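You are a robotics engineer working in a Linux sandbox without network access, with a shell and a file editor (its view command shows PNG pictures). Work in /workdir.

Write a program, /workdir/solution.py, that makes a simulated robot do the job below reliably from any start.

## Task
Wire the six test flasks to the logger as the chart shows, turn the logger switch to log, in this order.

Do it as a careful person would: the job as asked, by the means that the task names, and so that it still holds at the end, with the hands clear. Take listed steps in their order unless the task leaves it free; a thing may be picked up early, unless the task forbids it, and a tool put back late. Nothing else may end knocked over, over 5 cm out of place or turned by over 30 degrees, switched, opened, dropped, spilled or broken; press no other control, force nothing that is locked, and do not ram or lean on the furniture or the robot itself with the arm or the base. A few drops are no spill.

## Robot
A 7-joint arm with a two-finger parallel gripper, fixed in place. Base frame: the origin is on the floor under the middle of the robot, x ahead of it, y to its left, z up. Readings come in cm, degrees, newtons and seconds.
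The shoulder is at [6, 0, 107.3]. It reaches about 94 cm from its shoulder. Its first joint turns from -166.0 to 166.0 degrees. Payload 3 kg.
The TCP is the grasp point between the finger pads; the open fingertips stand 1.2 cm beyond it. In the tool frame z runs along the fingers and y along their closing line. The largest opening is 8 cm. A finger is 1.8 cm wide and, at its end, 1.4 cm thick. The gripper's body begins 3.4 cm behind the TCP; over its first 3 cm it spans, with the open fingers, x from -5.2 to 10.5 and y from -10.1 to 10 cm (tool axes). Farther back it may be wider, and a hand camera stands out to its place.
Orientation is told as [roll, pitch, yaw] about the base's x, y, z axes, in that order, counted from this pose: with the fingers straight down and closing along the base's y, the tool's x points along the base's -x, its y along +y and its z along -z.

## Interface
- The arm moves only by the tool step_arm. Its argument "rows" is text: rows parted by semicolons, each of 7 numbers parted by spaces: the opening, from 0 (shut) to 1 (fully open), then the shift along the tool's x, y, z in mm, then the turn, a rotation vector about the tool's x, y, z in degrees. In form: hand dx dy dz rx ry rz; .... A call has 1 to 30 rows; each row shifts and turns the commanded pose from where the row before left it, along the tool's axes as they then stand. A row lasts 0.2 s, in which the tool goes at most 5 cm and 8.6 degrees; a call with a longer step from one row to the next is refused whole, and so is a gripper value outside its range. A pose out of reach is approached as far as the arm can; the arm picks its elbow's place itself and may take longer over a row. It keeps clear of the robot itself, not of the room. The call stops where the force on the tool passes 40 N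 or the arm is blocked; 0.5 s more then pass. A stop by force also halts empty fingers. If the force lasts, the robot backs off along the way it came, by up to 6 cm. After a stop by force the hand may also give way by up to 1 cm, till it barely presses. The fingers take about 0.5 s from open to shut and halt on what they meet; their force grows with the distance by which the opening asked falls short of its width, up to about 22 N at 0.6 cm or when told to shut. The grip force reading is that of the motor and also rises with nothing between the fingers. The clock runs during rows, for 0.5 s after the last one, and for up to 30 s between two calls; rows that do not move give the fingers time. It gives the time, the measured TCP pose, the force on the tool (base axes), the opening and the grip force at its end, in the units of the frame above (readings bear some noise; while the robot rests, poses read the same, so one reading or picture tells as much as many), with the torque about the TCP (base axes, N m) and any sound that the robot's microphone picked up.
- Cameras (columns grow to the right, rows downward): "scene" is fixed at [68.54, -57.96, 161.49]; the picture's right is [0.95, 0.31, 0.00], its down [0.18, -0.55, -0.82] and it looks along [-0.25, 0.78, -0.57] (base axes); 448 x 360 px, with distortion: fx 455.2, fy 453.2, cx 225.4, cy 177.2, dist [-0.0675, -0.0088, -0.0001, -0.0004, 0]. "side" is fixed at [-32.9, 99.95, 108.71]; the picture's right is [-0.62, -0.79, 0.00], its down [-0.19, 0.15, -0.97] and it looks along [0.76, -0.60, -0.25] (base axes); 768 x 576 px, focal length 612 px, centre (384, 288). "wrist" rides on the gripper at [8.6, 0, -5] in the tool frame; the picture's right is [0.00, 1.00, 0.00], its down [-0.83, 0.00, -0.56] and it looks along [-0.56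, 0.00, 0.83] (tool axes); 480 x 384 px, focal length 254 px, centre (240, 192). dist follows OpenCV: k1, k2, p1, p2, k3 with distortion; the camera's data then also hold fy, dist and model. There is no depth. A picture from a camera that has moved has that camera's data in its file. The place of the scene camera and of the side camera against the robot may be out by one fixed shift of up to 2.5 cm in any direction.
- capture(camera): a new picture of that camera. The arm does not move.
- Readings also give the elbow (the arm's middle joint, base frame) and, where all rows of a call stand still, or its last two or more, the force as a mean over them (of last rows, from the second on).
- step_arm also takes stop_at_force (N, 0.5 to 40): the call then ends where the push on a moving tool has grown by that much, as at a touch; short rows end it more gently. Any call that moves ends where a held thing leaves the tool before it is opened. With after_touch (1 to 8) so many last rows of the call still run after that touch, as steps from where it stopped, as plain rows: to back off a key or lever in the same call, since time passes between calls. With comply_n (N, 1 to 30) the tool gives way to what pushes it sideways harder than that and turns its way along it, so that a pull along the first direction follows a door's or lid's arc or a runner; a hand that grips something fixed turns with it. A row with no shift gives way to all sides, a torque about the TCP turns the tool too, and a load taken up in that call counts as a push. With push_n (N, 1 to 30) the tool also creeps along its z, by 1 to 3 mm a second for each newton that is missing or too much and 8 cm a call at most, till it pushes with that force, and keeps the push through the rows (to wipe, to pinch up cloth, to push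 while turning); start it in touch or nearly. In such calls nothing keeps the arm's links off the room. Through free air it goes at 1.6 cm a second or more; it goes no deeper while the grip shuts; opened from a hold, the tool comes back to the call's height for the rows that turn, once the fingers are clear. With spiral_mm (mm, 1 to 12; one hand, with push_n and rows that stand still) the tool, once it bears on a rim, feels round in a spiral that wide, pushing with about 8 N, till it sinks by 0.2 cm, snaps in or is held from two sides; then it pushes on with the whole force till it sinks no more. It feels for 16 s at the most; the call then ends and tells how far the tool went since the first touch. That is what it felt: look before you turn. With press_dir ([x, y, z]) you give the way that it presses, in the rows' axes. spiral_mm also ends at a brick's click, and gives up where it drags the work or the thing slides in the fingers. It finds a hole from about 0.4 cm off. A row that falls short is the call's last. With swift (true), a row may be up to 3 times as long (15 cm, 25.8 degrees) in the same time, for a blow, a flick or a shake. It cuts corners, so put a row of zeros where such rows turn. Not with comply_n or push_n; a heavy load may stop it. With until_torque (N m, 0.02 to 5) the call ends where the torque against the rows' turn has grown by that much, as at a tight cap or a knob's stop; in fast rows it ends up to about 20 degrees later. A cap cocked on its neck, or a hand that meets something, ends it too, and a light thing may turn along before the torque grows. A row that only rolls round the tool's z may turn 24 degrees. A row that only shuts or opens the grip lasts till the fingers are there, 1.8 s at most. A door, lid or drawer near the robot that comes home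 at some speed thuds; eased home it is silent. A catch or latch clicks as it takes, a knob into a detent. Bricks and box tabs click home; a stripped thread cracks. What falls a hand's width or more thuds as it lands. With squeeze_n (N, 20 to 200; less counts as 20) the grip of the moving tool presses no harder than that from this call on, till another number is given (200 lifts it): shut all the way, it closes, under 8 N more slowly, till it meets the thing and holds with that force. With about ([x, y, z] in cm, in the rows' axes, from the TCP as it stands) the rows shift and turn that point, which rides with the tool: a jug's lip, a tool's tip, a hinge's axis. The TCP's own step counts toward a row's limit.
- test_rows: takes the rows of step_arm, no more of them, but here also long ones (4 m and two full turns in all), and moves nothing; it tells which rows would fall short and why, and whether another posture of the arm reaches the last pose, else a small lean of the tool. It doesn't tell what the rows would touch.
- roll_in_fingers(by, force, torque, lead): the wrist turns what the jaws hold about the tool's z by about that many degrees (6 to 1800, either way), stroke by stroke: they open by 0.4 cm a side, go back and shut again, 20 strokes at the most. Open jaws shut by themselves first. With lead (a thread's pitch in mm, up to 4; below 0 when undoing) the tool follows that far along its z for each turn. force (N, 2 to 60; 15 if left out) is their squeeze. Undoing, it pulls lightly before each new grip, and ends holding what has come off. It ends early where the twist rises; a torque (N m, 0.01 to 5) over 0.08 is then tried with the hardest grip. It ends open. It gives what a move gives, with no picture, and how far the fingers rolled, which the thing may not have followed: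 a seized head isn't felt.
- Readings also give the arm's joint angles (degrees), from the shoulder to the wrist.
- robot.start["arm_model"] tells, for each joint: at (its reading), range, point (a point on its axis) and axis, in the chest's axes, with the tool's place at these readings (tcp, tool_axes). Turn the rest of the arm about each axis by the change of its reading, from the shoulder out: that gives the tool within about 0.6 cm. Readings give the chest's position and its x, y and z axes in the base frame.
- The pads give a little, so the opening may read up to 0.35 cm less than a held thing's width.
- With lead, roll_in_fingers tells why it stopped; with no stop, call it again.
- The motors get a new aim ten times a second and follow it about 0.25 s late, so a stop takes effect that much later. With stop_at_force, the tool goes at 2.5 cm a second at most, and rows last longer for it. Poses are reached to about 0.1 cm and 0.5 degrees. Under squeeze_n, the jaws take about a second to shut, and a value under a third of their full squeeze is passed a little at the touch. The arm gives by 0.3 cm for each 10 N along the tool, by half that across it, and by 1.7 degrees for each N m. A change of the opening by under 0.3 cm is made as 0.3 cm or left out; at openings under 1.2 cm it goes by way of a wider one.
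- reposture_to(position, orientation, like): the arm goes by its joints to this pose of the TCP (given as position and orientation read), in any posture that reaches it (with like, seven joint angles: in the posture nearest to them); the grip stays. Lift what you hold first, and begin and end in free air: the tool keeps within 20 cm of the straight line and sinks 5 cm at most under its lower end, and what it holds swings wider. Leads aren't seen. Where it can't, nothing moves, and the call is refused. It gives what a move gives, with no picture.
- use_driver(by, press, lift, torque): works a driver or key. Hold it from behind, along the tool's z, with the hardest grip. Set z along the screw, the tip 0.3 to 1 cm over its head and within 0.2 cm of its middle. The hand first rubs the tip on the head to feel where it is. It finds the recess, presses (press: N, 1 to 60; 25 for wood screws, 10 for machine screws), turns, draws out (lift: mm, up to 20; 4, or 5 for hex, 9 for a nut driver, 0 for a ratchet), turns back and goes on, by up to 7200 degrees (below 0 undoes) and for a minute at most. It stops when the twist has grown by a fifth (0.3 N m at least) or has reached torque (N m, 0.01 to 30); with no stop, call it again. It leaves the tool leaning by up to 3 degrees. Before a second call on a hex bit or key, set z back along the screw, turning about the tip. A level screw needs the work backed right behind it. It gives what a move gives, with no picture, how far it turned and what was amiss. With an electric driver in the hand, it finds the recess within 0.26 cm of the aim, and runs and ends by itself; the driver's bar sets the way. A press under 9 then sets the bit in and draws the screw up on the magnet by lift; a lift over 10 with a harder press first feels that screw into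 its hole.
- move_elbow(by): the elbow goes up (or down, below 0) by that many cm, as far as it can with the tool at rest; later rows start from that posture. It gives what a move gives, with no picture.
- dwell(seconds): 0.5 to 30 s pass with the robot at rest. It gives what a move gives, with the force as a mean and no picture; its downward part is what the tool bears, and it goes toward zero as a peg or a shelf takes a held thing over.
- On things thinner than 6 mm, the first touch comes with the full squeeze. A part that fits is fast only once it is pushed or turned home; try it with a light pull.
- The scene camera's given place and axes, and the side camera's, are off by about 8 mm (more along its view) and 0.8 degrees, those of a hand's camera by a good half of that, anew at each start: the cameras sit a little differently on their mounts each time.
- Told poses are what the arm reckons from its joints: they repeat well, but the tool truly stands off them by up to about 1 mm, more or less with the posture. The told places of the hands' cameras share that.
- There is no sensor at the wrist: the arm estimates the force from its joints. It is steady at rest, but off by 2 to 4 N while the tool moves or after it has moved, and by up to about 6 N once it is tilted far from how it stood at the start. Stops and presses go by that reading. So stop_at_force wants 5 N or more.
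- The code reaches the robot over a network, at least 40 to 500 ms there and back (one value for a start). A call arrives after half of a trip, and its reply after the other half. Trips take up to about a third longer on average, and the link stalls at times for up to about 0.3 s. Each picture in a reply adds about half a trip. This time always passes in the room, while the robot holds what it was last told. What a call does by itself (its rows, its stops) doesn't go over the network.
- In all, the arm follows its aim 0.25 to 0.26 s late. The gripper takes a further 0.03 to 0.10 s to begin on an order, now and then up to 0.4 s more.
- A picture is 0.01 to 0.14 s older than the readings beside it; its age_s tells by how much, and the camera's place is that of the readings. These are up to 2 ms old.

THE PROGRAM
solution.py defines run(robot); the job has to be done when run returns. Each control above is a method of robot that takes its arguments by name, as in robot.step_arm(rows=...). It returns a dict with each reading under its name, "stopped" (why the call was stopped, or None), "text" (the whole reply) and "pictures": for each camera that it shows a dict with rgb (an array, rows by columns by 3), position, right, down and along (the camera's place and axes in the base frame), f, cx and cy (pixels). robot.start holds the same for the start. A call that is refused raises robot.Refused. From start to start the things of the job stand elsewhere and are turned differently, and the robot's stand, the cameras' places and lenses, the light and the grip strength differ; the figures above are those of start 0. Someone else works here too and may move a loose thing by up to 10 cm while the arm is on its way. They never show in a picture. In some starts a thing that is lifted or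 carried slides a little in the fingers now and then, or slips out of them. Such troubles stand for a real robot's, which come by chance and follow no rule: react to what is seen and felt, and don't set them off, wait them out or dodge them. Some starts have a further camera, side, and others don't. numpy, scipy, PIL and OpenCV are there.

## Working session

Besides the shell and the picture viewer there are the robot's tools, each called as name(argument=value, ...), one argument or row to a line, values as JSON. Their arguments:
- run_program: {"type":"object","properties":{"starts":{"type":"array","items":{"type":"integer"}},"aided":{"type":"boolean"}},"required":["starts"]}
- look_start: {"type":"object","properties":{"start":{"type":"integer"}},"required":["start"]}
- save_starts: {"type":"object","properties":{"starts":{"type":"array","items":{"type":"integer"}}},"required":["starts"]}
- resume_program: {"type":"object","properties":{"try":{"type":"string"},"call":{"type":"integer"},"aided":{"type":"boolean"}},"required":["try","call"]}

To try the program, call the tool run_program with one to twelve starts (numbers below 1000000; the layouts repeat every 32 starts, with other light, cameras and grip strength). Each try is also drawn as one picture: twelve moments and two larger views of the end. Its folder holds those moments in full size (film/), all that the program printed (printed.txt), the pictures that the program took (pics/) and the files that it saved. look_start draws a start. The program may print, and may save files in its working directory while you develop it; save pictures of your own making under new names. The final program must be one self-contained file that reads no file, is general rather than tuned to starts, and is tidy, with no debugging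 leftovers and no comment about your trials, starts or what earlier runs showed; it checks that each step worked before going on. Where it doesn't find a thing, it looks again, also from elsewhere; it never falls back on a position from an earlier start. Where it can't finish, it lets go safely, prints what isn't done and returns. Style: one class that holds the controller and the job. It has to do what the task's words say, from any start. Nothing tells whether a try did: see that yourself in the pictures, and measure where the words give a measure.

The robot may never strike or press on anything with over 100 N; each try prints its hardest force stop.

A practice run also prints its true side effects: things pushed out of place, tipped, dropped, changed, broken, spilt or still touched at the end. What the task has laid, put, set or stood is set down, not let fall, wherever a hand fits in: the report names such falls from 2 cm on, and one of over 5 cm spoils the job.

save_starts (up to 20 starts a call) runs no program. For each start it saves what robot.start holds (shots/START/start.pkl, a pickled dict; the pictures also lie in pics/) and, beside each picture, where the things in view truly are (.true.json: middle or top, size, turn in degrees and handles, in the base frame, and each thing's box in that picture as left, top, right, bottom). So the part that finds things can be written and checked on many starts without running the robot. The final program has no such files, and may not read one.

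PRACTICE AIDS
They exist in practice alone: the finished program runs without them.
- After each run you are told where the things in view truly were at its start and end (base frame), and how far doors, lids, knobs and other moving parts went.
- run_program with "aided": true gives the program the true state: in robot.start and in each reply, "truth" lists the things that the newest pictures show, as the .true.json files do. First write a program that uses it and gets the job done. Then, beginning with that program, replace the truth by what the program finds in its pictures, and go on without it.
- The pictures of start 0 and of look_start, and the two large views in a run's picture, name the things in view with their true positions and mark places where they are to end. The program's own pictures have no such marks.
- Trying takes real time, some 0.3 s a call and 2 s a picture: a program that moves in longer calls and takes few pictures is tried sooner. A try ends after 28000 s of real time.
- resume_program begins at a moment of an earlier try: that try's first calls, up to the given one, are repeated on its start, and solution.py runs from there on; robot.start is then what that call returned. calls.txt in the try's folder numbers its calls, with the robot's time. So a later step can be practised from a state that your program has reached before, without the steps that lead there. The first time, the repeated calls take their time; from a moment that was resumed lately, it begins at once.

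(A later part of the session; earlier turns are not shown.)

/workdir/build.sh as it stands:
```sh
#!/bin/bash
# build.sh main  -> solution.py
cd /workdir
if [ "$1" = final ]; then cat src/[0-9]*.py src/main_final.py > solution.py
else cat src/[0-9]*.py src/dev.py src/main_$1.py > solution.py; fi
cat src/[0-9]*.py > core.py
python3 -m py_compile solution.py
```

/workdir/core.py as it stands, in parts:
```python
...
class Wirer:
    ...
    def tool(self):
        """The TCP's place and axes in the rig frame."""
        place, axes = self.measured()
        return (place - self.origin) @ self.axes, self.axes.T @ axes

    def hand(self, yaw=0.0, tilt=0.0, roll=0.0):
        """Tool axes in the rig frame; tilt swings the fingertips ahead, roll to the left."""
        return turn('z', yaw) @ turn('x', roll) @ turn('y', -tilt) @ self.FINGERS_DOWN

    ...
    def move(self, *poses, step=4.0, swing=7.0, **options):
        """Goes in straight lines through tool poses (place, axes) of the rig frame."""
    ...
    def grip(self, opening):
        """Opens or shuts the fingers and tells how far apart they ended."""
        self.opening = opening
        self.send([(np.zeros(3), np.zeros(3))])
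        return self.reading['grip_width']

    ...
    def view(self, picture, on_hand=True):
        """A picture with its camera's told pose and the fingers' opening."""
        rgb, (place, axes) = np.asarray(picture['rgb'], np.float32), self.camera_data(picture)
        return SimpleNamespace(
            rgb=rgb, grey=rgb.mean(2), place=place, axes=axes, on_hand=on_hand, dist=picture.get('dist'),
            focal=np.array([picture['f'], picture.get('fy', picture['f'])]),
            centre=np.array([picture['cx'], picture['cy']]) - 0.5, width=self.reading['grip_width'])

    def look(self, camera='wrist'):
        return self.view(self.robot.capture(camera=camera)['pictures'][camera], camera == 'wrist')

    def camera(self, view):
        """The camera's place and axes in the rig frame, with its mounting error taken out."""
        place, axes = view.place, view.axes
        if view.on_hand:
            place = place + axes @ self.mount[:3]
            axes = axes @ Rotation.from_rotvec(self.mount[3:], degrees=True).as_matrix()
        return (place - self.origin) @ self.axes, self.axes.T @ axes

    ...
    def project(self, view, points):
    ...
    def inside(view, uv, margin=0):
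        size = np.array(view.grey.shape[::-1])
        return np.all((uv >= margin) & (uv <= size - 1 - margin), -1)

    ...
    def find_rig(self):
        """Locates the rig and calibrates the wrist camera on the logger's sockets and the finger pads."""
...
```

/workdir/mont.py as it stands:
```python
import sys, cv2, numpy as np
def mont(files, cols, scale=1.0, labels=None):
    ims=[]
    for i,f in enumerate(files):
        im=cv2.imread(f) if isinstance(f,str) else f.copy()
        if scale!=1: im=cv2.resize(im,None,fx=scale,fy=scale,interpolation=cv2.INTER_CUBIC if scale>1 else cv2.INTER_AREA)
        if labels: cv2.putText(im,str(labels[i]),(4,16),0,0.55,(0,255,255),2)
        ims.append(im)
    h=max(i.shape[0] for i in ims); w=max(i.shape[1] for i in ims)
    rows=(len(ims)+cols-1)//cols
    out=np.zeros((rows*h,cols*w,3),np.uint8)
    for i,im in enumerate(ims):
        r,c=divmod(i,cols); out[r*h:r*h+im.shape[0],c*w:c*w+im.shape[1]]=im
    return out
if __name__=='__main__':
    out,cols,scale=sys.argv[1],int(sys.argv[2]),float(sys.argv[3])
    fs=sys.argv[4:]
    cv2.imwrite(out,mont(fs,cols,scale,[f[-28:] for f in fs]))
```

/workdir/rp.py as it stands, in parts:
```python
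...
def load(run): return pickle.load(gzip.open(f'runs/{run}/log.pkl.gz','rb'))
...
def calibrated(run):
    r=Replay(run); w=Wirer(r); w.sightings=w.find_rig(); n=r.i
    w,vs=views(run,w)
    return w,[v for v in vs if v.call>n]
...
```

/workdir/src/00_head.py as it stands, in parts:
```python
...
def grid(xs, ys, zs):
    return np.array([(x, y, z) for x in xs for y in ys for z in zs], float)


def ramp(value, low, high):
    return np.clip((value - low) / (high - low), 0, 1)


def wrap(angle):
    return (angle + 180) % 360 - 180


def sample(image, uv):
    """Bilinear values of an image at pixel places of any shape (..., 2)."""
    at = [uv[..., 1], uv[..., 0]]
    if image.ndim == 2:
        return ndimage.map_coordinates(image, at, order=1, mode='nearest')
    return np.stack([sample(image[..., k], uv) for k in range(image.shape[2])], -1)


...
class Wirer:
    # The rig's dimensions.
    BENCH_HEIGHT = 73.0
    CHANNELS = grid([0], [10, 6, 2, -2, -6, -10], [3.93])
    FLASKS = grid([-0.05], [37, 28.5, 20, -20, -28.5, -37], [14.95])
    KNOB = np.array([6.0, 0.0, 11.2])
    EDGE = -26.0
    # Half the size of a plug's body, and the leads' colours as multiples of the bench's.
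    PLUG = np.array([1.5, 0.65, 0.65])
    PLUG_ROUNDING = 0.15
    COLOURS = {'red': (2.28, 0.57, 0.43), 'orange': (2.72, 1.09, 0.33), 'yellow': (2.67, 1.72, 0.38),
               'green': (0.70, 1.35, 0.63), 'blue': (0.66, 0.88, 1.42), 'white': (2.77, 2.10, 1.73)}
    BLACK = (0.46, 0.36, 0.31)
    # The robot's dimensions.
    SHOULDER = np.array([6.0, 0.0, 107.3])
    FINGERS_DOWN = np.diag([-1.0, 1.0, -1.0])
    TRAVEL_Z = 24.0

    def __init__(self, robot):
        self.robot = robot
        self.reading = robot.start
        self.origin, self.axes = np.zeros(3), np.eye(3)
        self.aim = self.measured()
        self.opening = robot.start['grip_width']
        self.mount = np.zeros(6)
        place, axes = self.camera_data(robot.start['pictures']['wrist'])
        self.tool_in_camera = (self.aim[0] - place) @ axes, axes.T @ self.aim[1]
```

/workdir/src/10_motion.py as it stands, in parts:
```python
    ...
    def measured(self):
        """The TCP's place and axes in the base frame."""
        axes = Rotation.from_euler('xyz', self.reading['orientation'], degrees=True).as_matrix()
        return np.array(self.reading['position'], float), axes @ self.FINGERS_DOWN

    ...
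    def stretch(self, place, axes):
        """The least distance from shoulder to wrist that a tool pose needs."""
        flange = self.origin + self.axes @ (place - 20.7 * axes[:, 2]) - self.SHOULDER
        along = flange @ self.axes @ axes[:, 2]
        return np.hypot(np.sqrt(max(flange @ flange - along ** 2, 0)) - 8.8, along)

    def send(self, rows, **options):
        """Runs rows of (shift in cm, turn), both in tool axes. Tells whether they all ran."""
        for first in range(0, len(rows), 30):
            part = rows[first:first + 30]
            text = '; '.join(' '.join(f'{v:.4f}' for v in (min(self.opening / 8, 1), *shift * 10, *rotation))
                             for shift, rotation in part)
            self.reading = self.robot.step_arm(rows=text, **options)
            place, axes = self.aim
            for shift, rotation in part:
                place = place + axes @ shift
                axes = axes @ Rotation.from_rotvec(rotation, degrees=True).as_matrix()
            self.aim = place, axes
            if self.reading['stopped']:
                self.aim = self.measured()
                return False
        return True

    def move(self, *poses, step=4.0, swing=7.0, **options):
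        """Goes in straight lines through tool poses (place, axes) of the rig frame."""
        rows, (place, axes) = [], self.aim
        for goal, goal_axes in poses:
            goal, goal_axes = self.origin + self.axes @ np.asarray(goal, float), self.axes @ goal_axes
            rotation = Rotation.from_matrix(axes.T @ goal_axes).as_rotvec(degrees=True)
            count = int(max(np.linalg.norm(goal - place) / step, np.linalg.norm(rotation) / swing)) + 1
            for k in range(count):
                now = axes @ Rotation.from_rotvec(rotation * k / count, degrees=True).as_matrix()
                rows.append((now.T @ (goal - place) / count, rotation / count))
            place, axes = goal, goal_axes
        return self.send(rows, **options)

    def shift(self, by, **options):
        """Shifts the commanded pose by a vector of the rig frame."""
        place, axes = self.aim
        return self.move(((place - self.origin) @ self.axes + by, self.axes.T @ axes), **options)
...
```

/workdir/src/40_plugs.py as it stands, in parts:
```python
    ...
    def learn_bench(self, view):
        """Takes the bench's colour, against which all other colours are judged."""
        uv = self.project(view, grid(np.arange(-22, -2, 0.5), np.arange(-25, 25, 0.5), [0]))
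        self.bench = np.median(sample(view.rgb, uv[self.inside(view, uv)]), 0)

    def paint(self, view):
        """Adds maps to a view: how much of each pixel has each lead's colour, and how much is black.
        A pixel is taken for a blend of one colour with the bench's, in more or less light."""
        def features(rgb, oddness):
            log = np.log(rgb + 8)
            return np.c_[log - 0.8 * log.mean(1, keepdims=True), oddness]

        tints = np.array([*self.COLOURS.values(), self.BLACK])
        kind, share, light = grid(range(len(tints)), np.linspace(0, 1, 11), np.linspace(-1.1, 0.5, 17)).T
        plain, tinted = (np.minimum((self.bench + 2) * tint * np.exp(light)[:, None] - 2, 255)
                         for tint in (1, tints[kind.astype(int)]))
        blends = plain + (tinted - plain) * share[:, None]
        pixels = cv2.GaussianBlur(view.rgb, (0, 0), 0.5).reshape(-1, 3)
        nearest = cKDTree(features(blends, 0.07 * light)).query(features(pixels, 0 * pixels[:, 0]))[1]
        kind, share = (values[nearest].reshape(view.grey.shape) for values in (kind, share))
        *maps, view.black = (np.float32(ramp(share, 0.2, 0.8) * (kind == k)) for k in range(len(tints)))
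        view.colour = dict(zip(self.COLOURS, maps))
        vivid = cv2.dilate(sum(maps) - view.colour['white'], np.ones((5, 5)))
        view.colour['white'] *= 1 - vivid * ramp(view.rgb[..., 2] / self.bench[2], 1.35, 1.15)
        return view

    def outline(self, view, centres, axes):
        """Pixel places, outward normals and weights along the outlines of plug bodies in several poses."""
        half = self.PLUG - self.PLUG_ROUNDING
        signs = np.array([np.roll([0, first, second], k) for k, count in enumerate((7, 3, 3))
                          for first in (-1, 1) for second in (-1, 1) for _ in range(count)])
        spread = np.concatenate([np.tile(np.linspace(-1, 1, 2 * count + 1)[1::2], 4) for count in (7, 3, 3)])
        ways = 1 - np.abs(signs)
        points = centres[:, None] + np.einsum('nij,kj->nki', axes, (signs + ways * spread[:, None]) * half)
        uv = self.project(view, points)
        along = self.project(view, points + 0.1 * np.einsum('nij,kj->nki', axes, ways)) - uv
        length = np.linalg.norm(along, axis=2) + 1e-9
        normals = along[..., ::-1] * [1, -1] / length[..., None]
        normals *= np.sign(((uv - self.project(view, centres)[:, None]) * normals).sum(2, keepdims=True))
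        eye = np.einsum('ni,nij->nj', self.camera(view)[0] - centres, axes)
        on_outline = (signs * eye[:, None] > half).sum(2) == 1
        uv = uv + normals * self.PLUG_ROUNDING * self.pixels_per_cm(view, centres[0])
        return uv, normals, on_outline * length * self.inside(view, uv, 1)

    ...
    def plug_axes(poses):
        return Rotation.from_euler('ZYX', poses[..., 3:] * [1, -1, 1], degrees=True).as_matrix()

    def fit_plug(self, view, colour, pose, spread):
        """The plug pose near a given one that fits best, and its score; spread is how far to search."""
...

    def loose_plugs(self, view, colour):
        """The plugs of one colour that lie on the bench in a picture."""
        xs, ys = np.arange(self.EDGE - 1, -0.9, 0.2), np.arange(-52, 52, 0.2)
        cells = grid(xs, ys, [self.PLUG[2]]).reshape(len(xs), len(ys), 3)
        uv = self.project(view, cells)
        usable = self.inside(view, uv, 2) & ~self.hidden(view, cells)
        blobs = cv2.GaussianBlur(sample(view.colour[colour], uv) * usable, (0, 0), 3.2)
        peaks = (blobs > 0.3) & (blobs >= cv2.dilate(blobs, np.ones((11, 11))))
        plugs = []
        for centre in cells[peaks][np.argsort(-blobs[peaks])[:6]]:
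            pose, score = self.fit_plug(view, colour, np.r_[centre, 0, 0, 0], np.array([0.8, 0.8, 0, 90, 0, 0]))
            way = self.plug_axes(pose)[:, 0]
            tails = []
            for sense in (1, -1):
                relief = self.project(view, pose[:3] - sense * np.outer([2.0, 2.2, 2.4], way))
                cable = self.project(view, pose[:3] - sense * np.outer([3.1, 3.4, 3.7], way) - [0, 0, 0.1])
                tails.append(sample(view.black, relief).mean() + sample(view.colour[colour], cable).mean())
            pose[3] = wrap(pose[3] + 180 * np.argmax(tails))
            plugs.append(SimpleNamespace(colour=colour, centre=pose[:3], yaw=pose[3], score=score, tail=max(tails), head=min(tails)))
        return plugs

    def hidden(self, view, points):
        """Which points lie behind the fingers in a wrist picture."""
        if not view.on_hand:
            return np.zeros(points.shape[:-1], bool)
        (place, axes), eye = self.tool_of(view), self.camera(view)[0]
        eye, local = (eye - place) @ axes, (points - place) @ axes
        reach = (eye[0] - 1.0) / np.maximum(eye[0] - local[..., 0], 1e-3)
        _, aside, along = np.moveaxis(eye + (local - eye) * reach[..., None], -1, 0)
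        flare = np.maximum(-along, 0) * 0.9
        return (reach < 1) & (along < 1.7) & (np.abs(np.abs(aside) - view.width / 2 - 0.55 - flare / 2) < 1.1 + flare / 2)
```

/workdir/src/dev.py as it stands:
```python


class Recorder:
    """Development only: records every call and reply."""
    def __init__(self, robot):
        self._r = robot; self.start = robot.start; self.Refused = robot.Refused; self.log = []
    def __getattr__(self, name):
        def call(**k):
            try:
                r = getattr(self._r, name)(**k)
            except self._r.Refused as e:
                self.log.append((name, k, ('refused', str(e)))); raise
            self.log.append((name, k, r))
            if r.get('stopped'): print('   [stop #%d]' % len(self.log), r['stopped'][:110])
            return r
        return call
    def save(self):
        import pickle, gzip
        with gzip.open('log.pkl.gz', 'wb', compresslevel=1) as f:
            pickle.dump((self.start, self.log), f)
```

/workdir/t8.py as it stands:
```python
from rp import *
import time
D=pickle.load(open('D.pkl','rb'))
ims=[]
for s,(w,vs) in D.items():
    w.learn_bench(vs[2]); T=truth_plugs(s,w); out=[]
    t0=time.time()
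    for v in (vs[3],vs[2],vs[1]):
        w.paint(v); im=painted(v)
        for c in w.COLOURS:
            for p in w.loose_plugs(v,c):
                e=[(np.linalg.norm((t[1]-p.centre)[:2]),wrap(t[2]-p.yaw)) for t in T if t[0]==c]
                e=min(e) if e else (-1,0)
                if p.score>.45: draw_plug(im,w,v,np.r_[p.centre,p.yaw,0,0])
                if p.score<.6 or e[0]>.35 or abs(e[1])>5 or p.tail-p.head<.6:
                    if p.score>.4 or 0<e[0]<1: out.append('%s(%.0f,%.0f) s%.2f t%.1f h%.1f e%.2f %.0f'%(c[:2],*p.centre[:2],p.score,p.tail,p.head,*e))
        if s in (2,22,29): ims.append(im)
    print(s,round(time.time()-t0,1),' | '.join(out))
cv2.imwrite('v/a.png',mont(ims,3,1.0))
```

View /workdir/v/a.png

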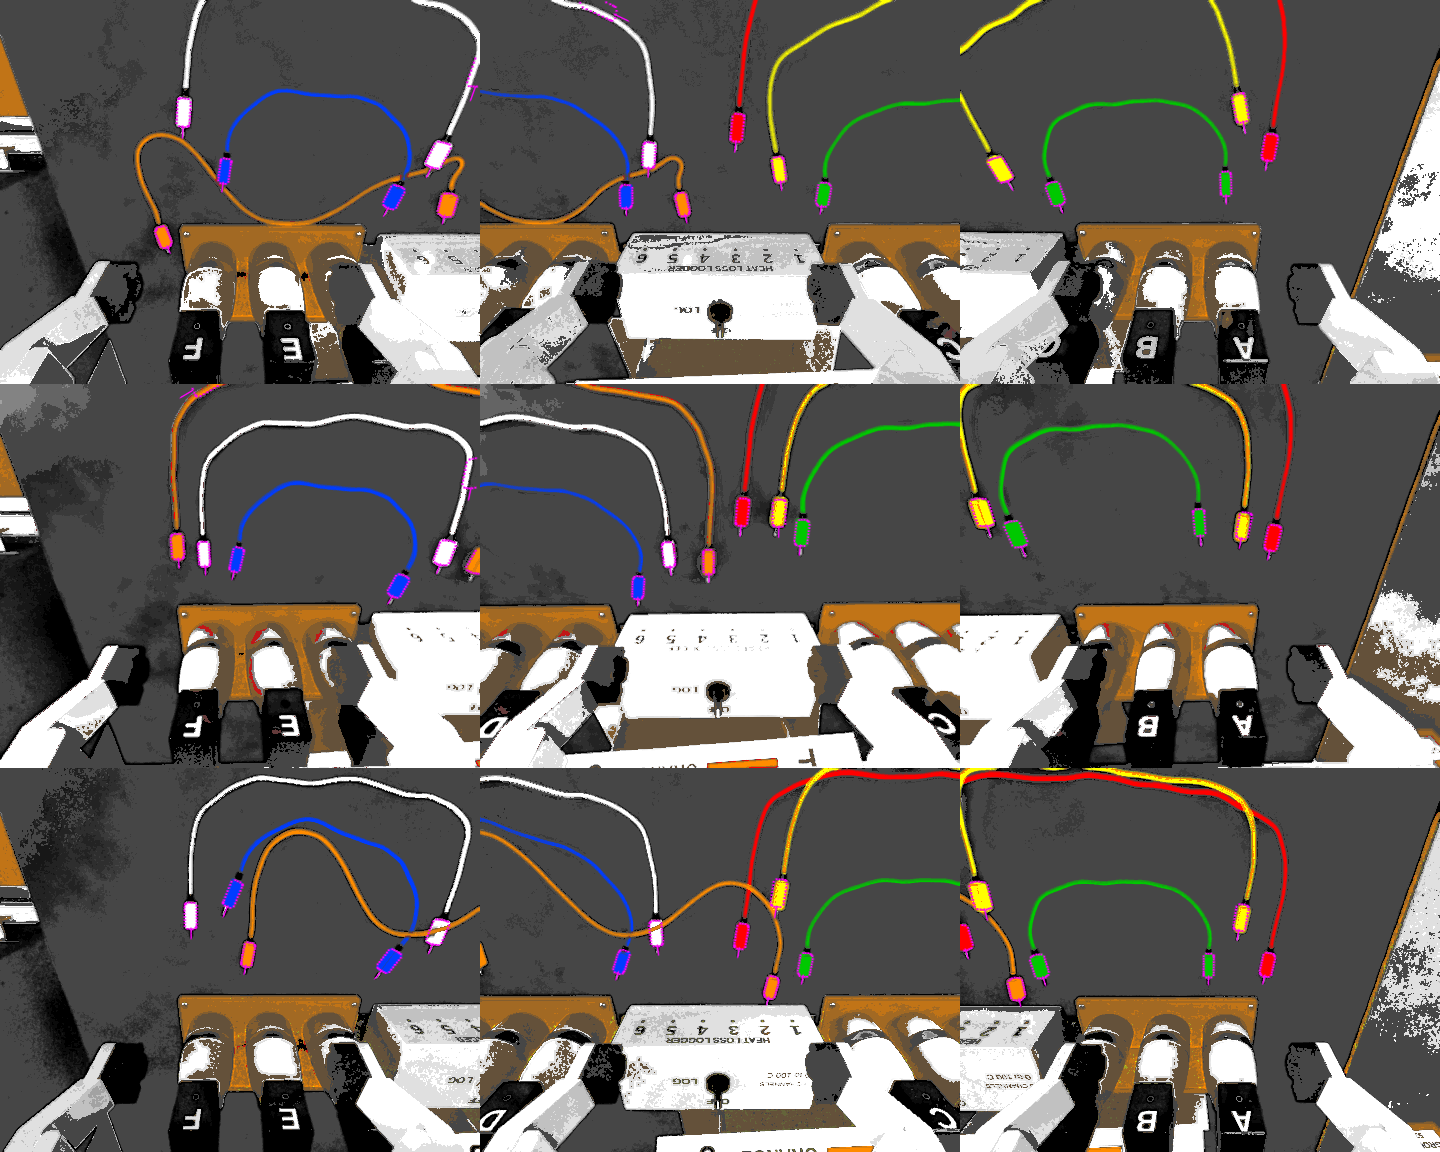

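```bash
cd /workdir && python3 - <<'E'
p='/workdir/src/40_plugs.py'; s=open(p).read()
a=s.index("    def paint("); b=s.index("    def outline(")
s=s[:a]+'''    def paint(self, view):
        """Adds maps to a view: how much of each pixel has each lead's colour, and how much is black.
        A pixel is taken for a blend of one colour with the bench's, in more or less light."""
        def features(rgb, oddness):
            log = np.log(rgb + 25)
            return np.c_[log - 0.8 * log.mean(1, keepdims=True), oddness]

        tints = np.array([*self.COLOURS.values(), self.BLACK])
        kind, share, light = grid(range(len(tints)), np.linspace(0, 1, 11), np.linspace(-1.1, 0.3, 15)).T
        plain, tinted = (np.minimum((self.bench + 2) * tint * np.exp(light)[:, None] - 2, 255)
                         for tint in (1, tints[kind.astype(int)]))
        blends = plain + (tinted - plain) * share[:, None]
        pixels = cv2.GaussianBlur(view.rgb, (0, 0), 0.7).reshape(-1, 3)
        oddness = np.maximum(-0.06 * light, 0.25 * light)
        nearest = cKDTree(features(blends, oddness)).query(features(pixels, 0 * pixels[:, 0]))[1]
        kind, share = (values[nearest].reshape(view.grey.shape) for values in (kind, share))
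        votes = [cv2.GaussianBlur(share ** 2 * (kind == k), (0, 0), 0.9) for k in range(len(tints))]
        kind, share = np.argmax(votes, 0), np.float32(ramp(share, 0.25, 0.75))
        *maps, view.black = (share * (kind == k) for k in range(len(tints)))
        view.colour = dict(zip(self.COLOURS, maps))
        return view

'''+s[b:]
open(p,'w').write(s)
E
./build.sh survey; python3 t8.py; python3 -c "
import cv2
a=cv2.imread('v/a.png'); cv2.imwrite('v/a.png',cv2.resize(cv2.vconcat([a[384+40:384+240,100:1340],a[768+60:768+250,100:1340],a[80:270,100:1340]]),None,fx=1.25,fy=1.25,interpolation=cv2.INTER_NEAREST))"
```

```text
0 3.5 or(-4,-3) s0.78 t0.0 h0.0 e-1.00 0 | or(-27,-29) s0.59 t0.0 h0.0 e-1.00 0 | or(-27,-32) s0.57 t0.0 h0.0 e-1.00 0 | ye(-7,8) s0.77 t1.2 h0.0 e0.53 -3
2 3.7 wh(-27,-11) s0.42 t0.2 h0.0 e15.06 -75 | wh(-28,-37) s0.47 t0.0 h0.0 e11.16 29 | ye(-27,15) s0.56 t0.2 h0.0 e18.95 -101 | wh(-27,-12) s0.49 t0.9 h0.0 e15.53 -80 | ye(-27,15) s0.42 t0.7 h0.7 e18.81 -103
6 2.6 or(-11,-3) s0.81 t0.6 h0.0 e-1.00 0 | bl(-27,-19) s0.42 t0.0 h0.0 e12.49 91 | wh(-28,-35) s0.58 t0.3 h0.0 e12.78 63 | bl(-28,-18) s0.44 t0.0 h0.0 e13.11 90 | bl(-27,-6) s0.48 t0.6 h0.0 e10.21 -59 | re(-28,40) s0.45 t0.3 h0.0 e18.08 -74 | ye(-13,8) s0.73 t0.4 h0.0 e0.18 -4
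9 2.3 or(-27,-43) s0.42 t0.0 h0.0 e-1.00 0 | wh(-15,-6) s0.42 t0.0 h0.0 e5.62 178 | wh(-19,-7) s0.69 t0.2 h0.0 e9.33 -9 | ye(-27,30) s0.72 t1.0 h0.0 e16.70 -87
12 2.4 or(-10,-3) s0.75 t0.0 h0.0 e-1.00 0 | wh(-18,-7) s0.56 t1.0 h0.0 e8.49 -12 | re(-10,4) s0.85 t0.0 h0.0 e0.48 -1 | ye(-17,9) s0.77 t1.7 h0.0 e0.44 1 | ye(-28,31) s0.82 t0.0 h0.0 e19.72 65
13 2.5 wh(-15,-7) s0.78 t0.5 h0.0 e0.10 -0 | ye(-25,0) s0.73 t0.1 h0.0 e0.15 1
16 2.2 wh(-8,-8) s0.47 t1.7 h0.0 e0.10 -4 | re(-28,6) s0.61 t0.0 h0.0 e18.28 68 | re(-10,4) s0.81 t1.0 h0.0 e0.38 0
18 2.2 or(-27,-34) s0.66 t0.0 h0.0 e-1.00 0 | wh(-14,-6) s0.61 t1.0 h0.1 e4.25 179 | ye(-17,-1) s0.59 t1.1 h0.0 e0.15 1 | ye(-13,30) s0.72 t0.8 h0.0 e0.35 -1 | ye(-27,27) s0.56 t0.0 h0.0 e15.27 -73 | gr(-3,3) s0.75 t1.7 h0.0 e0.50 -3
22 2.2 or(-9,-1) s0.69 t0.0 h0.0 e-1.00 0 | or(-27,-10) s0.78 t1.0 h0.8 e-1.00 0 | ye(-13,38) s0.74 t0.6 h0.0 e0.13 -2
23 2.2 wh(-10,-7) s0.47 t0.0 h0.0 e0.51 2 | wh(-27,-26) s0.70 t1.0 h0.4 e18.75 -87 | wh(-28,-20) s0.80 t1.0 h0.0 e21.58 -1 | ye(-28,30) s0.79 t0.0 h0.0 e17.45 48
29 2.5 wh(-21,-7) s0.43 t0.0 h0.0 e10.00 -10 | re(-11,3) s0.85 t0.8 h0.0 e0.47 0 | gr(-7,12) s0.81 t1.6 h0.0 e0.37 -1
30 2.4 ye(-27,22) s0.71 t0.0 h0.0 e20.48 -92 | ye(-27,22) s0.50 t0.0 h0.0 e20.47 85
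```

View /workdir/v/a.png

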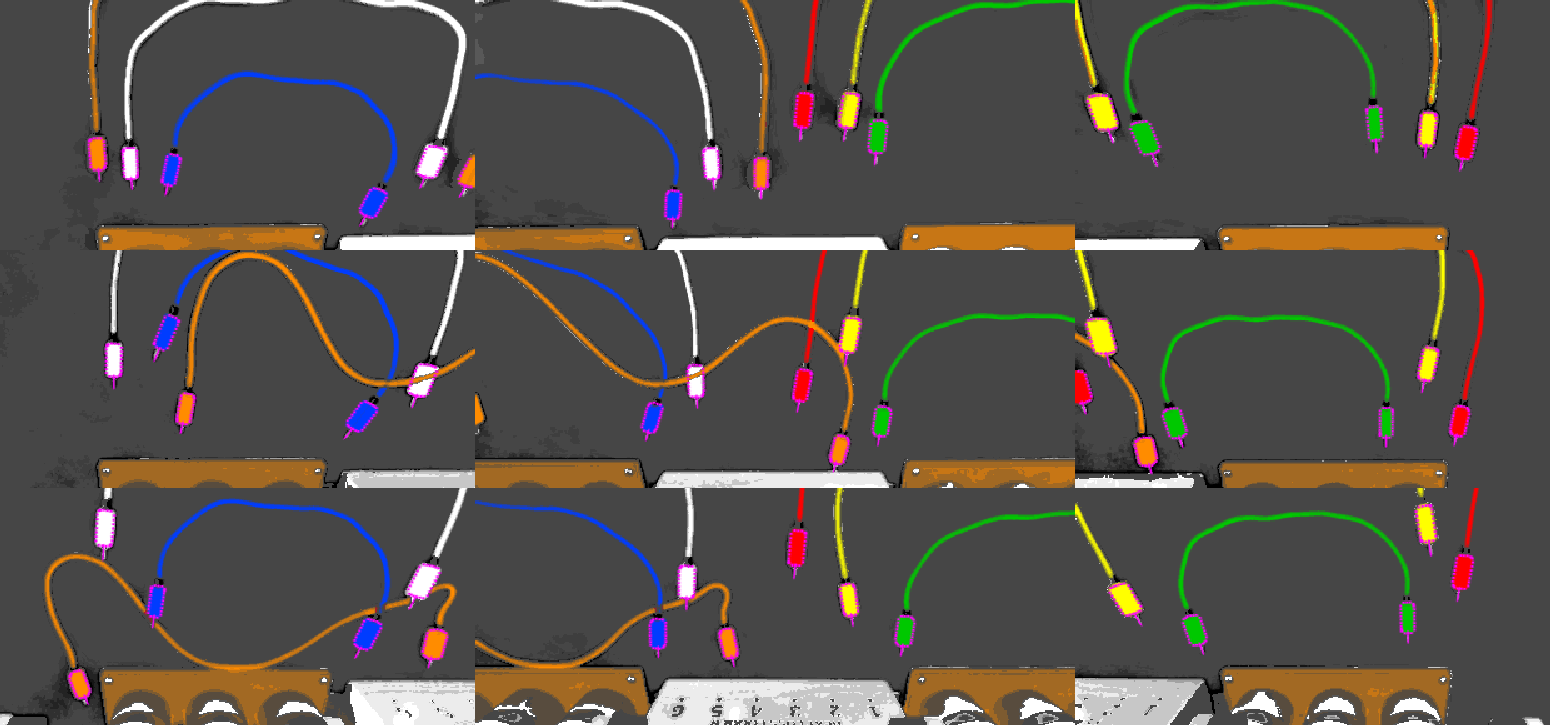

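```bash
cd /workdir && python3 - <<'E'
p='/workdir/src/dev.py'; s=open(p).read()
s=s.replace("print('   [stop #%d]' % len(self.log), r['stopped'][:110])","dbg('   [stop #%d]' % len(self.log), r['stopped'][:70])")
s+='''

_DBG = []
def dbg(*a):
    if not _DBG: _DBG.append(open('dbg.txt', 'w'))
    print(*[np.round(x, 2) if isinstance(x, (np.ndarray, float)) else x for x in a], file=_DBG[0], flush=True)
'''
open(p,'w').write(s)
E
cat > src/main_probe.py <<'E'

def run(robot):
    rec = Recorder(robot)
    try:
        w = Wirer(rec); w.find_rig()
        w.move(((-20, 0, 24), w.hand(0, -8))); w.look()
        w.grip(2.5)
        for y, yaws in ((0, (0, 10, 20, 30, 45, 65, 90, 120, -20, -45, -90)), (28.5, (0, 15, 30, -30))):
            for a in yaws:
                H = w.hand(a, 12)
                w.move(((-15, y, 12), H)); w.move(((-13, y, 2.3), H), step=3)
                w.move(((-0.5, y, 2.3), H), step=0.25, stop_at_force=6)
                dbg('touch', y, a, w.tool()[0], w.reading['force'], w.reading['moment'], w.reading['joint angles'])
                if a in (0, 45, 90) and y == 0 and 'side' in robot.start['pictures']: w.look('side')
                w.move(((-13, y, 2.3), H), ((-15, y, 12), H))
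        w.move(((-20, 33, 24), w.hand(0, -8))); w.look()
    finally:
        rec.save()
E
./build.sh probe
```

```text
(no output)
```

run_program(
  starts=[7],
)

```text
start 7: the program ran to its end; ended at 179 s after 87 calls; force stops 0; side effects: none; picture: runs/007_start7/film.png
truly, at the start (base frame, cm): red lead middle [39.3, 31.5, 73.2]; red plug middle [49.7, 50.5, 73.6], turned -82.0 degrees; red plug middle [55.3, 11.4, 73.6], turned -82.0 degrees; yellow lead middle [46.7, 33.4, 73.2]; yellow plug middle [57.4, 49.4, 73.6], turned -86.0 degrees; yellow plug middle [58.5, 18.3, 73.6], turned -88.0 degrees; green lead middle [43.7, 32.7, 73.4]; green plug middle [53.9, 42.0, 73.6], turned -105.0 degrees; green plug middle [49.8, 19.4, 73.7], turned -105.0 degrees; blue lead middle [50.9, -11.0, 73.3]; blue plug middle [56.3, -24.0, 73.6], turned -104.0 degrees; blue plug middle [61.9, -2.0, 73.6], turned -104.0 degrees; white lead middle [45.5, -12.7, 73.2]; white plug middle [56.9, -28.3, 73.6], turned -90.0 degrees; white plug middle [56.9, 2.8, 73.6], turned -90.0 degrees; orange lead middle [34.0, -10.3, 70.2]
truly, at the end (base frame, cm): red lead middle [41.6, 32.3, 73.2]; red plug middle [49.7, 50.5, 73.6], turned -82.0 degrees; red plug middle [61.9, 13.5, 73.6], turned -90.0 degrees; yellow lead middle [46.7, 33.4, 73.2]; yellow plug middle [57.4, 49.4, 73.6], turned -86.0 degrees; yellow plug middle [58.5, 18.3, 73.6], turned -88.0 degrees; green lead middle [43.6, 32.8, 73.4]; green plug middle [53.7, 42.5, 73.6], turned -102.0 degrees; green plug middle [49.8, 19.4, 73.7], turned -105.0 degrees; blue lead middle [50.9, -11.0, 73.3]; blue plug middle [56.3, -24.0, 73.6], turned -104.0 degrees; blue plug middle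 [61.9, -2.0, 73.6], turned -104.0 degrees; white lead middle [45.5, -12.7, 73.2]; white plug middle [56.9, -28.3, 73.6], turned -90.0 degrees; white plug middle [56.9, 2.8, 73.6], turned -90.0 degrees; orange lead middle [34.0, -10.3, 70.2]
```

```bash
cd /workdir && grep -v stop runs/007_start7/dbg.txt | cut -c1-150; ls runs/007_start7/pics | grep png | tr '\n' ' '; python3 - <<'E'
import glob,cv2
from mont import mont
fs=sorted(glob.glob('/workdir/runs/007_start7/pics/*.png'))
side=[f for f in fs if 'side' in f][1:]; wr=[f for f in fs if 'wrist' in f][-2:]
ims=[cv2.resize(cv2.imread(f)[130:450,250:650],(480,384),interpolation=cv2.INTER_CUBIC) for f in side]+[cv2.imread(f) for f in wr]
cv2.imwrite('/workdir/v/a.png',mont(ims,3,1))
E
```

```text
touch 0 0 [-1.082e+01 -1.000e-02  2.410e+00] [-0.2, 0.4, 1.8] [0.04, 0.02, 0.25] [16.1, 29.7, -6.1, 142.0, -14.3, -3.4, 25.6]
touch 0 10 [-5.33  0.08  2.41] [1.4, 0.4, 7.2] [0.21, 0.23, 0.04] [8.9, 33.6, 0.4, 132.4, -8.1, 1.8, 7.2]
touch 0 20 [-4.63 -0.14  2.16] [-4.1, 0.2, 3.5] [-0.16, -0.3, 0.13] [4.6, 34.6, 4.5, 130.7, -3.7, 3.1, -8.0]
touch 0 30 [-5.63  0.16  2.03] [-1.7, 0.4, 3.9] [-0.07, -0.1, 0.27] [1.7, 34.2, 7.7, 132.4, -1.0, 2.4, -20.9]
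touch 0 45 [-7.66 -0.14  2.3 ] [-4.5, -0.3, 2.9] [-0.18, -0.4, -0.05] [-6.4, 32.8, 14.6, 135.6, -0.8, 3.2, -39.2]
touch 0 65 [-9.47  0.01  2.31] [-0.6, -0.9, 3.3] [-0.04, -0.08, 0.2] [-14.1, 32.5, 20.8, 137.3, -4.8, 6.2, -57.2]
touch 0 90 [-10.22  -0.02   2.25] [-1.6, -0.8, 3.2] [-0.04, -0.09, 0.1] [-22.7, 34.2, 27.5, 135.6, -13.1, 13.6, -76.5]
touch 0 120 [-10.27  -0.05   2.32] [-1.8, -0.9, 3.3] [-0.01, -0.38, 0.09] [-29.7, 37.2, 33.9, 131.4, -22.9, 24.4, -99.3]
touch 0 -20 [-4.6  -0.16  2.23] [-1.8, 0.9, 2.6] [-0.1, -0.13, 0.14] [9.9, 34.4, -2.5, 128.4, -31.3, 7.8, 58.7]
touch 0 -45 [-7.51  0.05  2.23] [-1.9, 1.6, 2.6] [-0.21, -0.15, 0.38] [17.8, 32.0, -8.0, 131.9, -31.1, 10.9, 86.7]
touch 0 -90 [-1.031e+01 -1.000e-02  2.420e+00] [-0.6, 1.7, 1.6] [-0.16, 0.07, 0.1] [45.5, 34.1, -27.8, 133.0, 10.4, 21.0, 101.3]
touch 28.5 0 [-3.86 28.5   2.26] [-0.2, -0.4, 2.4] [-0.02, -0.08, 0.15] [42.8, 46.8, -7.6, 103.1, -4.3, 21.0, 42.2]
touch 28.5 15 [-4.04 28.65  2.3 ] [-2.2, 0.2, 3.6] [-0.04, -0.09, 0.09] [38.9, 46.2, -3.8, 104.4, -6.1, 18.5, 27.5]
touch 28.5 30 [-5.16 28.61  2.14] [-3.0, -1.5, 5.0] [-0.04, -0.14, 0.02] [33.6, 45.2, 1.7, 107.1, -6.6, 15.8, 11.0]
touch 28.5 -30 [-5.02 28.37  2.14] [-0.6, -0.1, 2.3] [0.09, 0.06, 0.28] [50.7, 47.5, -14.6, 102.0, -1.1, 27.5, 71.6]
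000_scene.png 000_side.png 000_wrist.png 003_wrist.png 006_wrist.png 008_wrist.png 010_wrist.png 013_wrist.png 015_wrist.png 021_side.png 049_side.png 060_side.png 110_wrist.png 
```

View /workdir/v/a.png

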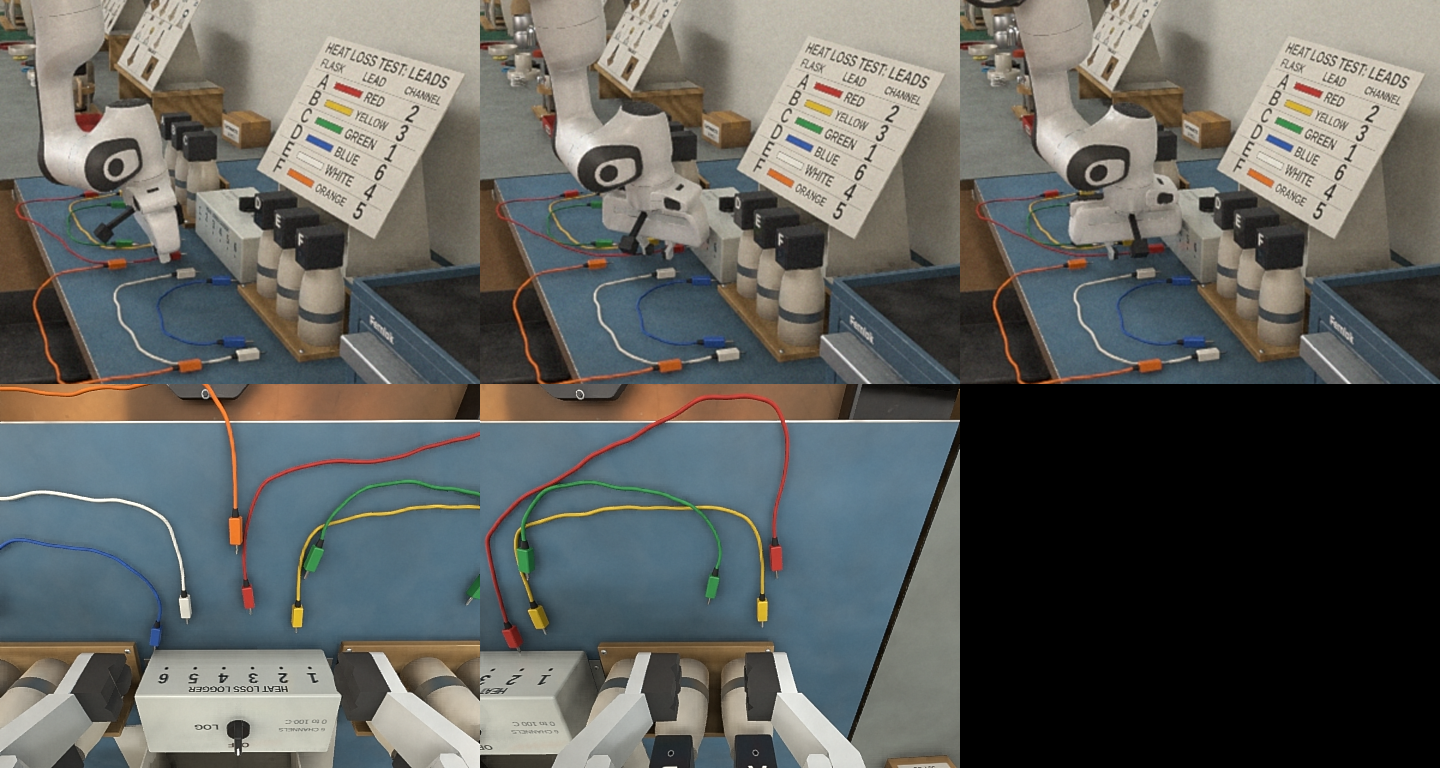

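```bash
cd /workdir
python3 - <<'E'
from rp import *
w,vs=calibrated('007_start7')
v=vs[0]
xs=np.arange(-32,-24,.25)
for y in (-10,15):
    print([ (x,int(g)) for x,g in zip(xs,sample(v.grey,w.project(v,grid(xs,[y],[0])))) if -30<x<-27.5])
print([j['range'] for j in w.robot.start['arm_model']['joints']] if 'joints' in w.robot.start['arm_model'] else w.robot.start['arm_model'])
st,log=load('004_start1')
for i,(n,k,r) in enumerate(log):
    if not isinstance(r,tuple) and 'heard' in r: print(i,r['heard'])
import json
for s in range(32):
    T=json.load(open(f'shots/{s}/pics/000_scene.true.json'))['things']
    if s==0: print({t['name'] for t in T})
E
```

```text
[(np.float64(-29.75), 121), (np.float64(-29.5), 127), (np.float64(-29.25), 127), (np.float64(-29.0), 127), (np.float64(-28.75), 127), (np.float64(-28.5), 125), (np.float64(-28.25), 126), (np.float64(-28.0), 126), (np.float64(-27.75), 125)]
[(np.float64(-29.75), 116), (np.float64(-29.5), 123), (np.float64(-29.25), 121), (np.float64(-29.0), 120), (np.float64(-28.75), 120), (np.float64(-28.5), 119), (np.float64(-28.25), 117), (np.float64(-28.0), 118), (np.float64(-27.75), 119)]
{'at': [35.87, -29.25, 1.5, 138.06, 0.74, 71.14, 36.9], 'range': [[-164.0, 164.0], [-99.0, 99.0], [-164.0, 164.0], [6.0, 174.0], [-164.0, 164.0], [-33.0, 179.0], [-209.0, 119.0]], 'point': [[6.0, 0.0, 0.0], [6.0, 0.0, 0.0], [-6.51, -9.05, 27.57], [-0.81, -4.66, 31.6], [30.31, 18.87, 27.02], [30.31, 18.87, 27.02], [37.35, 24.16, 16.33]], 'axis': [[0.0, 0.0, 1.0], [-0.5859, 0.8104, 0.0], [-0.396, -0.2863, 0.8725], [-0.6042, 0.7967, -0.0128], [0.7567, 0.5687, -0.3225], [-0.6009, 0.7993, -0.0005], [0.0009, 0.0, -1.0]], 'slides': [False, False, False, False, False, False, False], 'tcp': [37.36, 24.16, 6.33], 'tool_axes': [[-1.0, -0.0007, -0.0009], [-0.0007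, 1.0, 0.0], [0.0009, 0.0, -1.0]]}Traceback (most recent call last):
  File "<stdin>", line 8, in <module>
  File "/workdir/rp.py", line 5, in load
    def load(run): return pickle.load(gzip.open(f'runs/{run}/log.pkl.gz','rb'))
                                      ~~~~~~~~~^^^^^^^^^^^^^^^^^^^^^^^^^^^^^^^
    binary_file = GzipFile(filename, gz_mode, compresslevel)
    fileobj = self.myfileobj = builtins.open(filename, mode or 'rb')
                               ~~~~~~~~~~~~~^^^^^^^^^^^^^^^^^^^^^^^^
FileNotFoundError: [Errno 2] No such file or directory: 'runs/004_start1/log.pkl.gz'
```

```bash
cd /workdir && python3 - <<'E'
p='/workdir/src/00_head.py'; s=open(p).read()
s=s.replace("    EDGE = -26.0\n","""    EDGE = -30.0
    SOLIDS = np.array([[(0, -13, -1), (12, 13, 8.2)], [(-0.2, 16.5, -1), (10, 40.5, 18)], [(-0.2, -40.5, -1), (10, -16.5, 18)],
                       [(-1.3, 15.5, -1), (10, 41.5, 0.9)], [(-1.3, -41.5, -1), (10, -15.5, 0.9)]])
""")
s=s.replace("    TRAVEL_Z = 24.0\n","""    HAND = np.r_[grid([-1.7, 1.7], [-10.1, -7.5, 7.5, 10.1], [-4, -9]), grid([-2.8, 2.8], [-5, 5], [-4.5, -9]),
                 grid([-5.2], [-1.7, 1.7], [-4.3, -9]), grid([10.5], [-2, 2], [-5.5, -8]),
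                 grid([-0.9, 0.9], [-2.6, 0, 2.6], [1.3])]
    GRIP_Z = 1.85
    REACH = 69.0
""")
open(p,'w').write(s)

p='/workdir/src/10_motion.py'; s=open(p).read()
s=s.replace("def move(self, *poses, step=4.0, swing=7.0, **options):\n        \"\"\"Goes in straight lines through tool poses (place, axes) of the rig frame.\"\"\"",
"def move(self, *poses, step=4.0, swing=7.0, settle=False, **options):\n        \"\"\"Goes in straight lines through tool poses (place, axes) of the rig frame. With settle,\n        the arm comes to full rest, and later moves count from where it then stands.\"\"\"")
s=s.replace("""            place, axes = goal, goal_axes
        return self.send(rows, **options)
""","""            place, axes = goal, goal_axes
        arrived = self.send(rows + [(np.zeros(3), np.zeros(3))] * 2 * settle, **options)
        if settle:
            self.aim = self.measured()
        return arrived
""")
s=s.replace("""    def send(self""","""    def headroom(self, place, axes):
        \"\"\"How far the hand stays from the logger and the flask racks in a tool pose.\"\"\"
        points = (place + self.HAND @ axes.T)[:, None]
        return np.maximum(self.SOLIDS[:, 0] - points, points - self.SOLIDS[:, 1]).max(2).min()

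    def send(self""")
open(p,'w').write(s)

p='/workdir/src/40_plugs.py'; s=open(p).read()
a=s.index("    def loose_plugs("); b=s.index("    def hidden(")
s=s[:a]+'''    def open_bench(self, view, points):
        """Which points are over the bench, beside the rig, and in plain sight of the camera."""
        on_rig = np.all((points[..., None, :] > self.SOLIDS[:, 0] - 0.2) & (points[..., None, :] < self.SOLIDS[:, 1] + 0.2), -1)
        return (~on_rig.any(-1) & (points[..., 0] > self.EDGE) & ((points[..., 0] < 0) | (np.abs(points[..., 1]) > 42))
                & self.inside(view, self.project(view, points), 2) & ~self.hidden(view, points))

    def loose_plugs(self, view, colours):
        """The plugs of some colours that lie on the bench in a picture."""
        xs, ys = np.arange(self.EDGE, 8, 0.2), np.arange(-56, 56, 0.2)
        cells = grid(xs, ys, [self.PLUG[2]]).reshape(len(xs), len(ys), 3)
        uv, usable, plugs = self.project(view, cells), self.open_bench(view, cells), []
        for colour in colours:
            blobs = cv2.GaussianBlur(sample(view.colour[colour], uv) * usable, (0, 0), 3.2)
            peaks = (blobs > 0.3) & (blobs >= cv2.dilate(blobs, np.ones((9, 9))))
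            found = [self.read_plug(view, colour, np.r_[centre, 0, 0, 0], 90)
                     for centre in cells[peaks][np.argsort(-blobs[peaks])[:6]]]
            for plug in sorted(filter(None, found), key=lambda plug: -plug.score):
                if all(np.linalg.norm(plug.pose[:3] - other.pose[:3]) > 1.2 for other in plugs):
                    plugs.append(plug)
        return plugs

    def read_plug(self, view, colour, pose, swing):
        """The plug that lies near a pose, turned by swing at most, or None. Its black sleeve and its
        cable tell the tail from the pin."""
        pose, score = self.fit_plug(view, colour, pose, np.array([0.8, 0.8, 0, swing, 0, 0]))
        way, tails = self.plug_axes(pose)[:, 0], []
        for sense in (1, -1):
            sleeve, cable = (self.project(view, pose[:3] - sense * np.outer(along, way))
                             for along in ([2.0, 2.2, 2.4], [3.0, 3.3, 3.6]))
            tails.append(ramp(sample(view.grey, sleeve) / self.bench.mean(), 0.95, 0.6).mean()
                         + sample(view.colour[colour], cable).mean())
        pose[3] = wrap(pose[3] + 180 * np.argmax(tails))
        body = self.project(view, pose[:3] + grid([-1.1, -0.4, 0.4, 1.1], [-0.4, 0.4], [0.2]) @ self.plug_axes(pose).T)
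        filled = sample(view.colour[colour], body).mean()
        whole = self.inside(view, self.project(view, pose[:3] + np.outer([-2.6, 2.6], way)), 4).all()
        if whole and score > 0.4 and filled > 0.5 and max(tails) > 0.6:
            return SimpleNamespace(colour=colour, pose=pose, score=score, tails=tails, filled=filled)
        return None

'''+s[b:]
open(p,'w').write(s)
E
cat > src/main_first.py <<'E'

CHART = {'red': (0, 1), 'yellow': (1, 2), 'green': (2, 0), 'blue': (3, 5), 'white': (4, 3), 'orange': (5, 4)}

def one(w, plug, socket):
    tilt = 12
    def grasp(pose, tilt, station=-0.5):
        return np.r_[(pose[:3] + station * w.plug_axes(pose)[:, 0])[:2], w.GRIP_Z], w.hand(pose[3], tilt)
    place, axes = grasp(plug.pose, 12)
    if w.headroom(place, axes) < 0.3 or w.stretch(socket + [-2, 0, 1.2], w.hand(0, 12)) > w.REACH: tilt = 20
    station = -0.5 if w.headroom(*grasp(plug.pose, tilt)) > 0.3 else -1.0
    place, axes = grasp(plug.pose, tilt, station)
    dbg('--', plug.colour, plug.pose, 'tilt', tilt, 'room', w.headroom(place, axes), 'to', socket)
    if w.headroom(place, axes) < 0: return False
    w.opening = 2.4
    w.move((place + [-1, 0, 9], axes), (place + [-0.5, 0, 5], axes), settle=True)
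    v = w.paint(w.look())
    p = w.read_plug(v, plug.colour, plug.pose, 12)
    if p is None: dbg('gone'); return False
    dbg('hover', len(w.robot.log), p.pose - plug.pose, p.score)
    place, axes = grasp(p.pose, tilt, station)
    w.move((place + [0, 0, 2.2], axes))
    ok = w.move((place, axes), step=0.5, stop_at_force=8)
    width = w.grip(0)
    dbg('grip', ok, width, w.tool()[0] - place)
    w.look()
    if not 1.0 < width < 1.45:
        w.grip(2.4); w.move((place + [-1, 0, 9], axes)); return False
    H = w.hand(0, tilt); off = np.array([-1.5 + station, 0, w.GRIP_Z - 0.65])
    stand = socket + off + [-4, 0, 0]
    up = np.r_[min(place[0], -7), place[1], 6]
    way = [(place + [-0.3, 0, 2], axes), (up, axes)]
    if socket[2] < 10: way.append((stand + [-0.5, 0, 3], H))
    w.move(*way, (stand, H), step=3, settle=True)
    w.look(); dbg('stand', len(w.robot.log), w.reading['grip_width'], w.tool()[0] - stand, w.reading['joint angles'])
    w.move((socket + off + [-2.0, 0, 0], H), settle=True)
    ok = w.move((socket + off + [0.6, 0, 0], H), step=0.3, stop_at_force=20)
    dbg('push', ok, w.tool()[0] - socket - off, w.reading['force'], w.reading.get('heard'), w.reading['grip_width'])
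    w.look()
    w.grip(2.2)
    t = w.tool()[0]
    w.move((t + [-0.3, 0, 2.5], H), (t + [-2, 0, 6], H), settle=True)
    w.look()
    return True

def run(robot):
    rec = Recorder(robot)
    try:
        w = Wirer(rec); w.find_rig()
        for y, jobs in ((0, [(c, w.CHANNELS[k]) for c, (f, k) in CHART.items()]),
                        (33, [(c, w.FLASKS[CHART[c][0]]) for c in ('green', 'yellow', 'red')]),
                        (-33, [(c, w.FLASKS[CHART[c][0]]) for c in ('blue', 'white', 'orange')])):
            for _ in range(len(jobs) + 2):
                if not jobs: break
                w.opening = 8
                w.move((np.r_[-12, w.tool()[0][1], 24], w.hand(0, 0)), ((-18, y, 24), w.hand(0, -8)), settle=True)
                v = w.look()
                if y == 0: w.learn_bench(v)
                plugs = w.loose_plugs(w.paint(v), w.COLOURS)
                dbg('survey', len(rec.log), ' '.join('%s(%.1f,%.1f,%.0f)%.2f' % (p.colour[:2], *p.pose[[0, 1, 3]], p.score) for p in plugs))
                opts = []
                for k, (c, s) in enumerate(jobs):
                    own = [p for p in plugs if p.colour == c and (y == 0 or abs(p.pose[1]) > 15) and not (p.pose[0] > -2 and abs(p.pose[1]) < 13)]
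                    if own:
                        p = min(own, key=lambda p: abs(p.pose[1] - y)); opts.append((-p.pose[0] if y == 0 else k, k, p))
                if not opts: break
                _, k, p = min(opts, key=lambda o: o[0])
                one(w, p, jobs[k][1]); jobs.pop(k)
        for y in (-33, 0, 33):
            w.opening = 8; w.move(((-18, w.tool()[0][1], 26), w.hand(0, -8)), ((-18, y, 26), w.hand(0, -8)), settle=True); w.look()
    finally:
        rec.save()
E
./build.sh first
```

```text
(no output)
```

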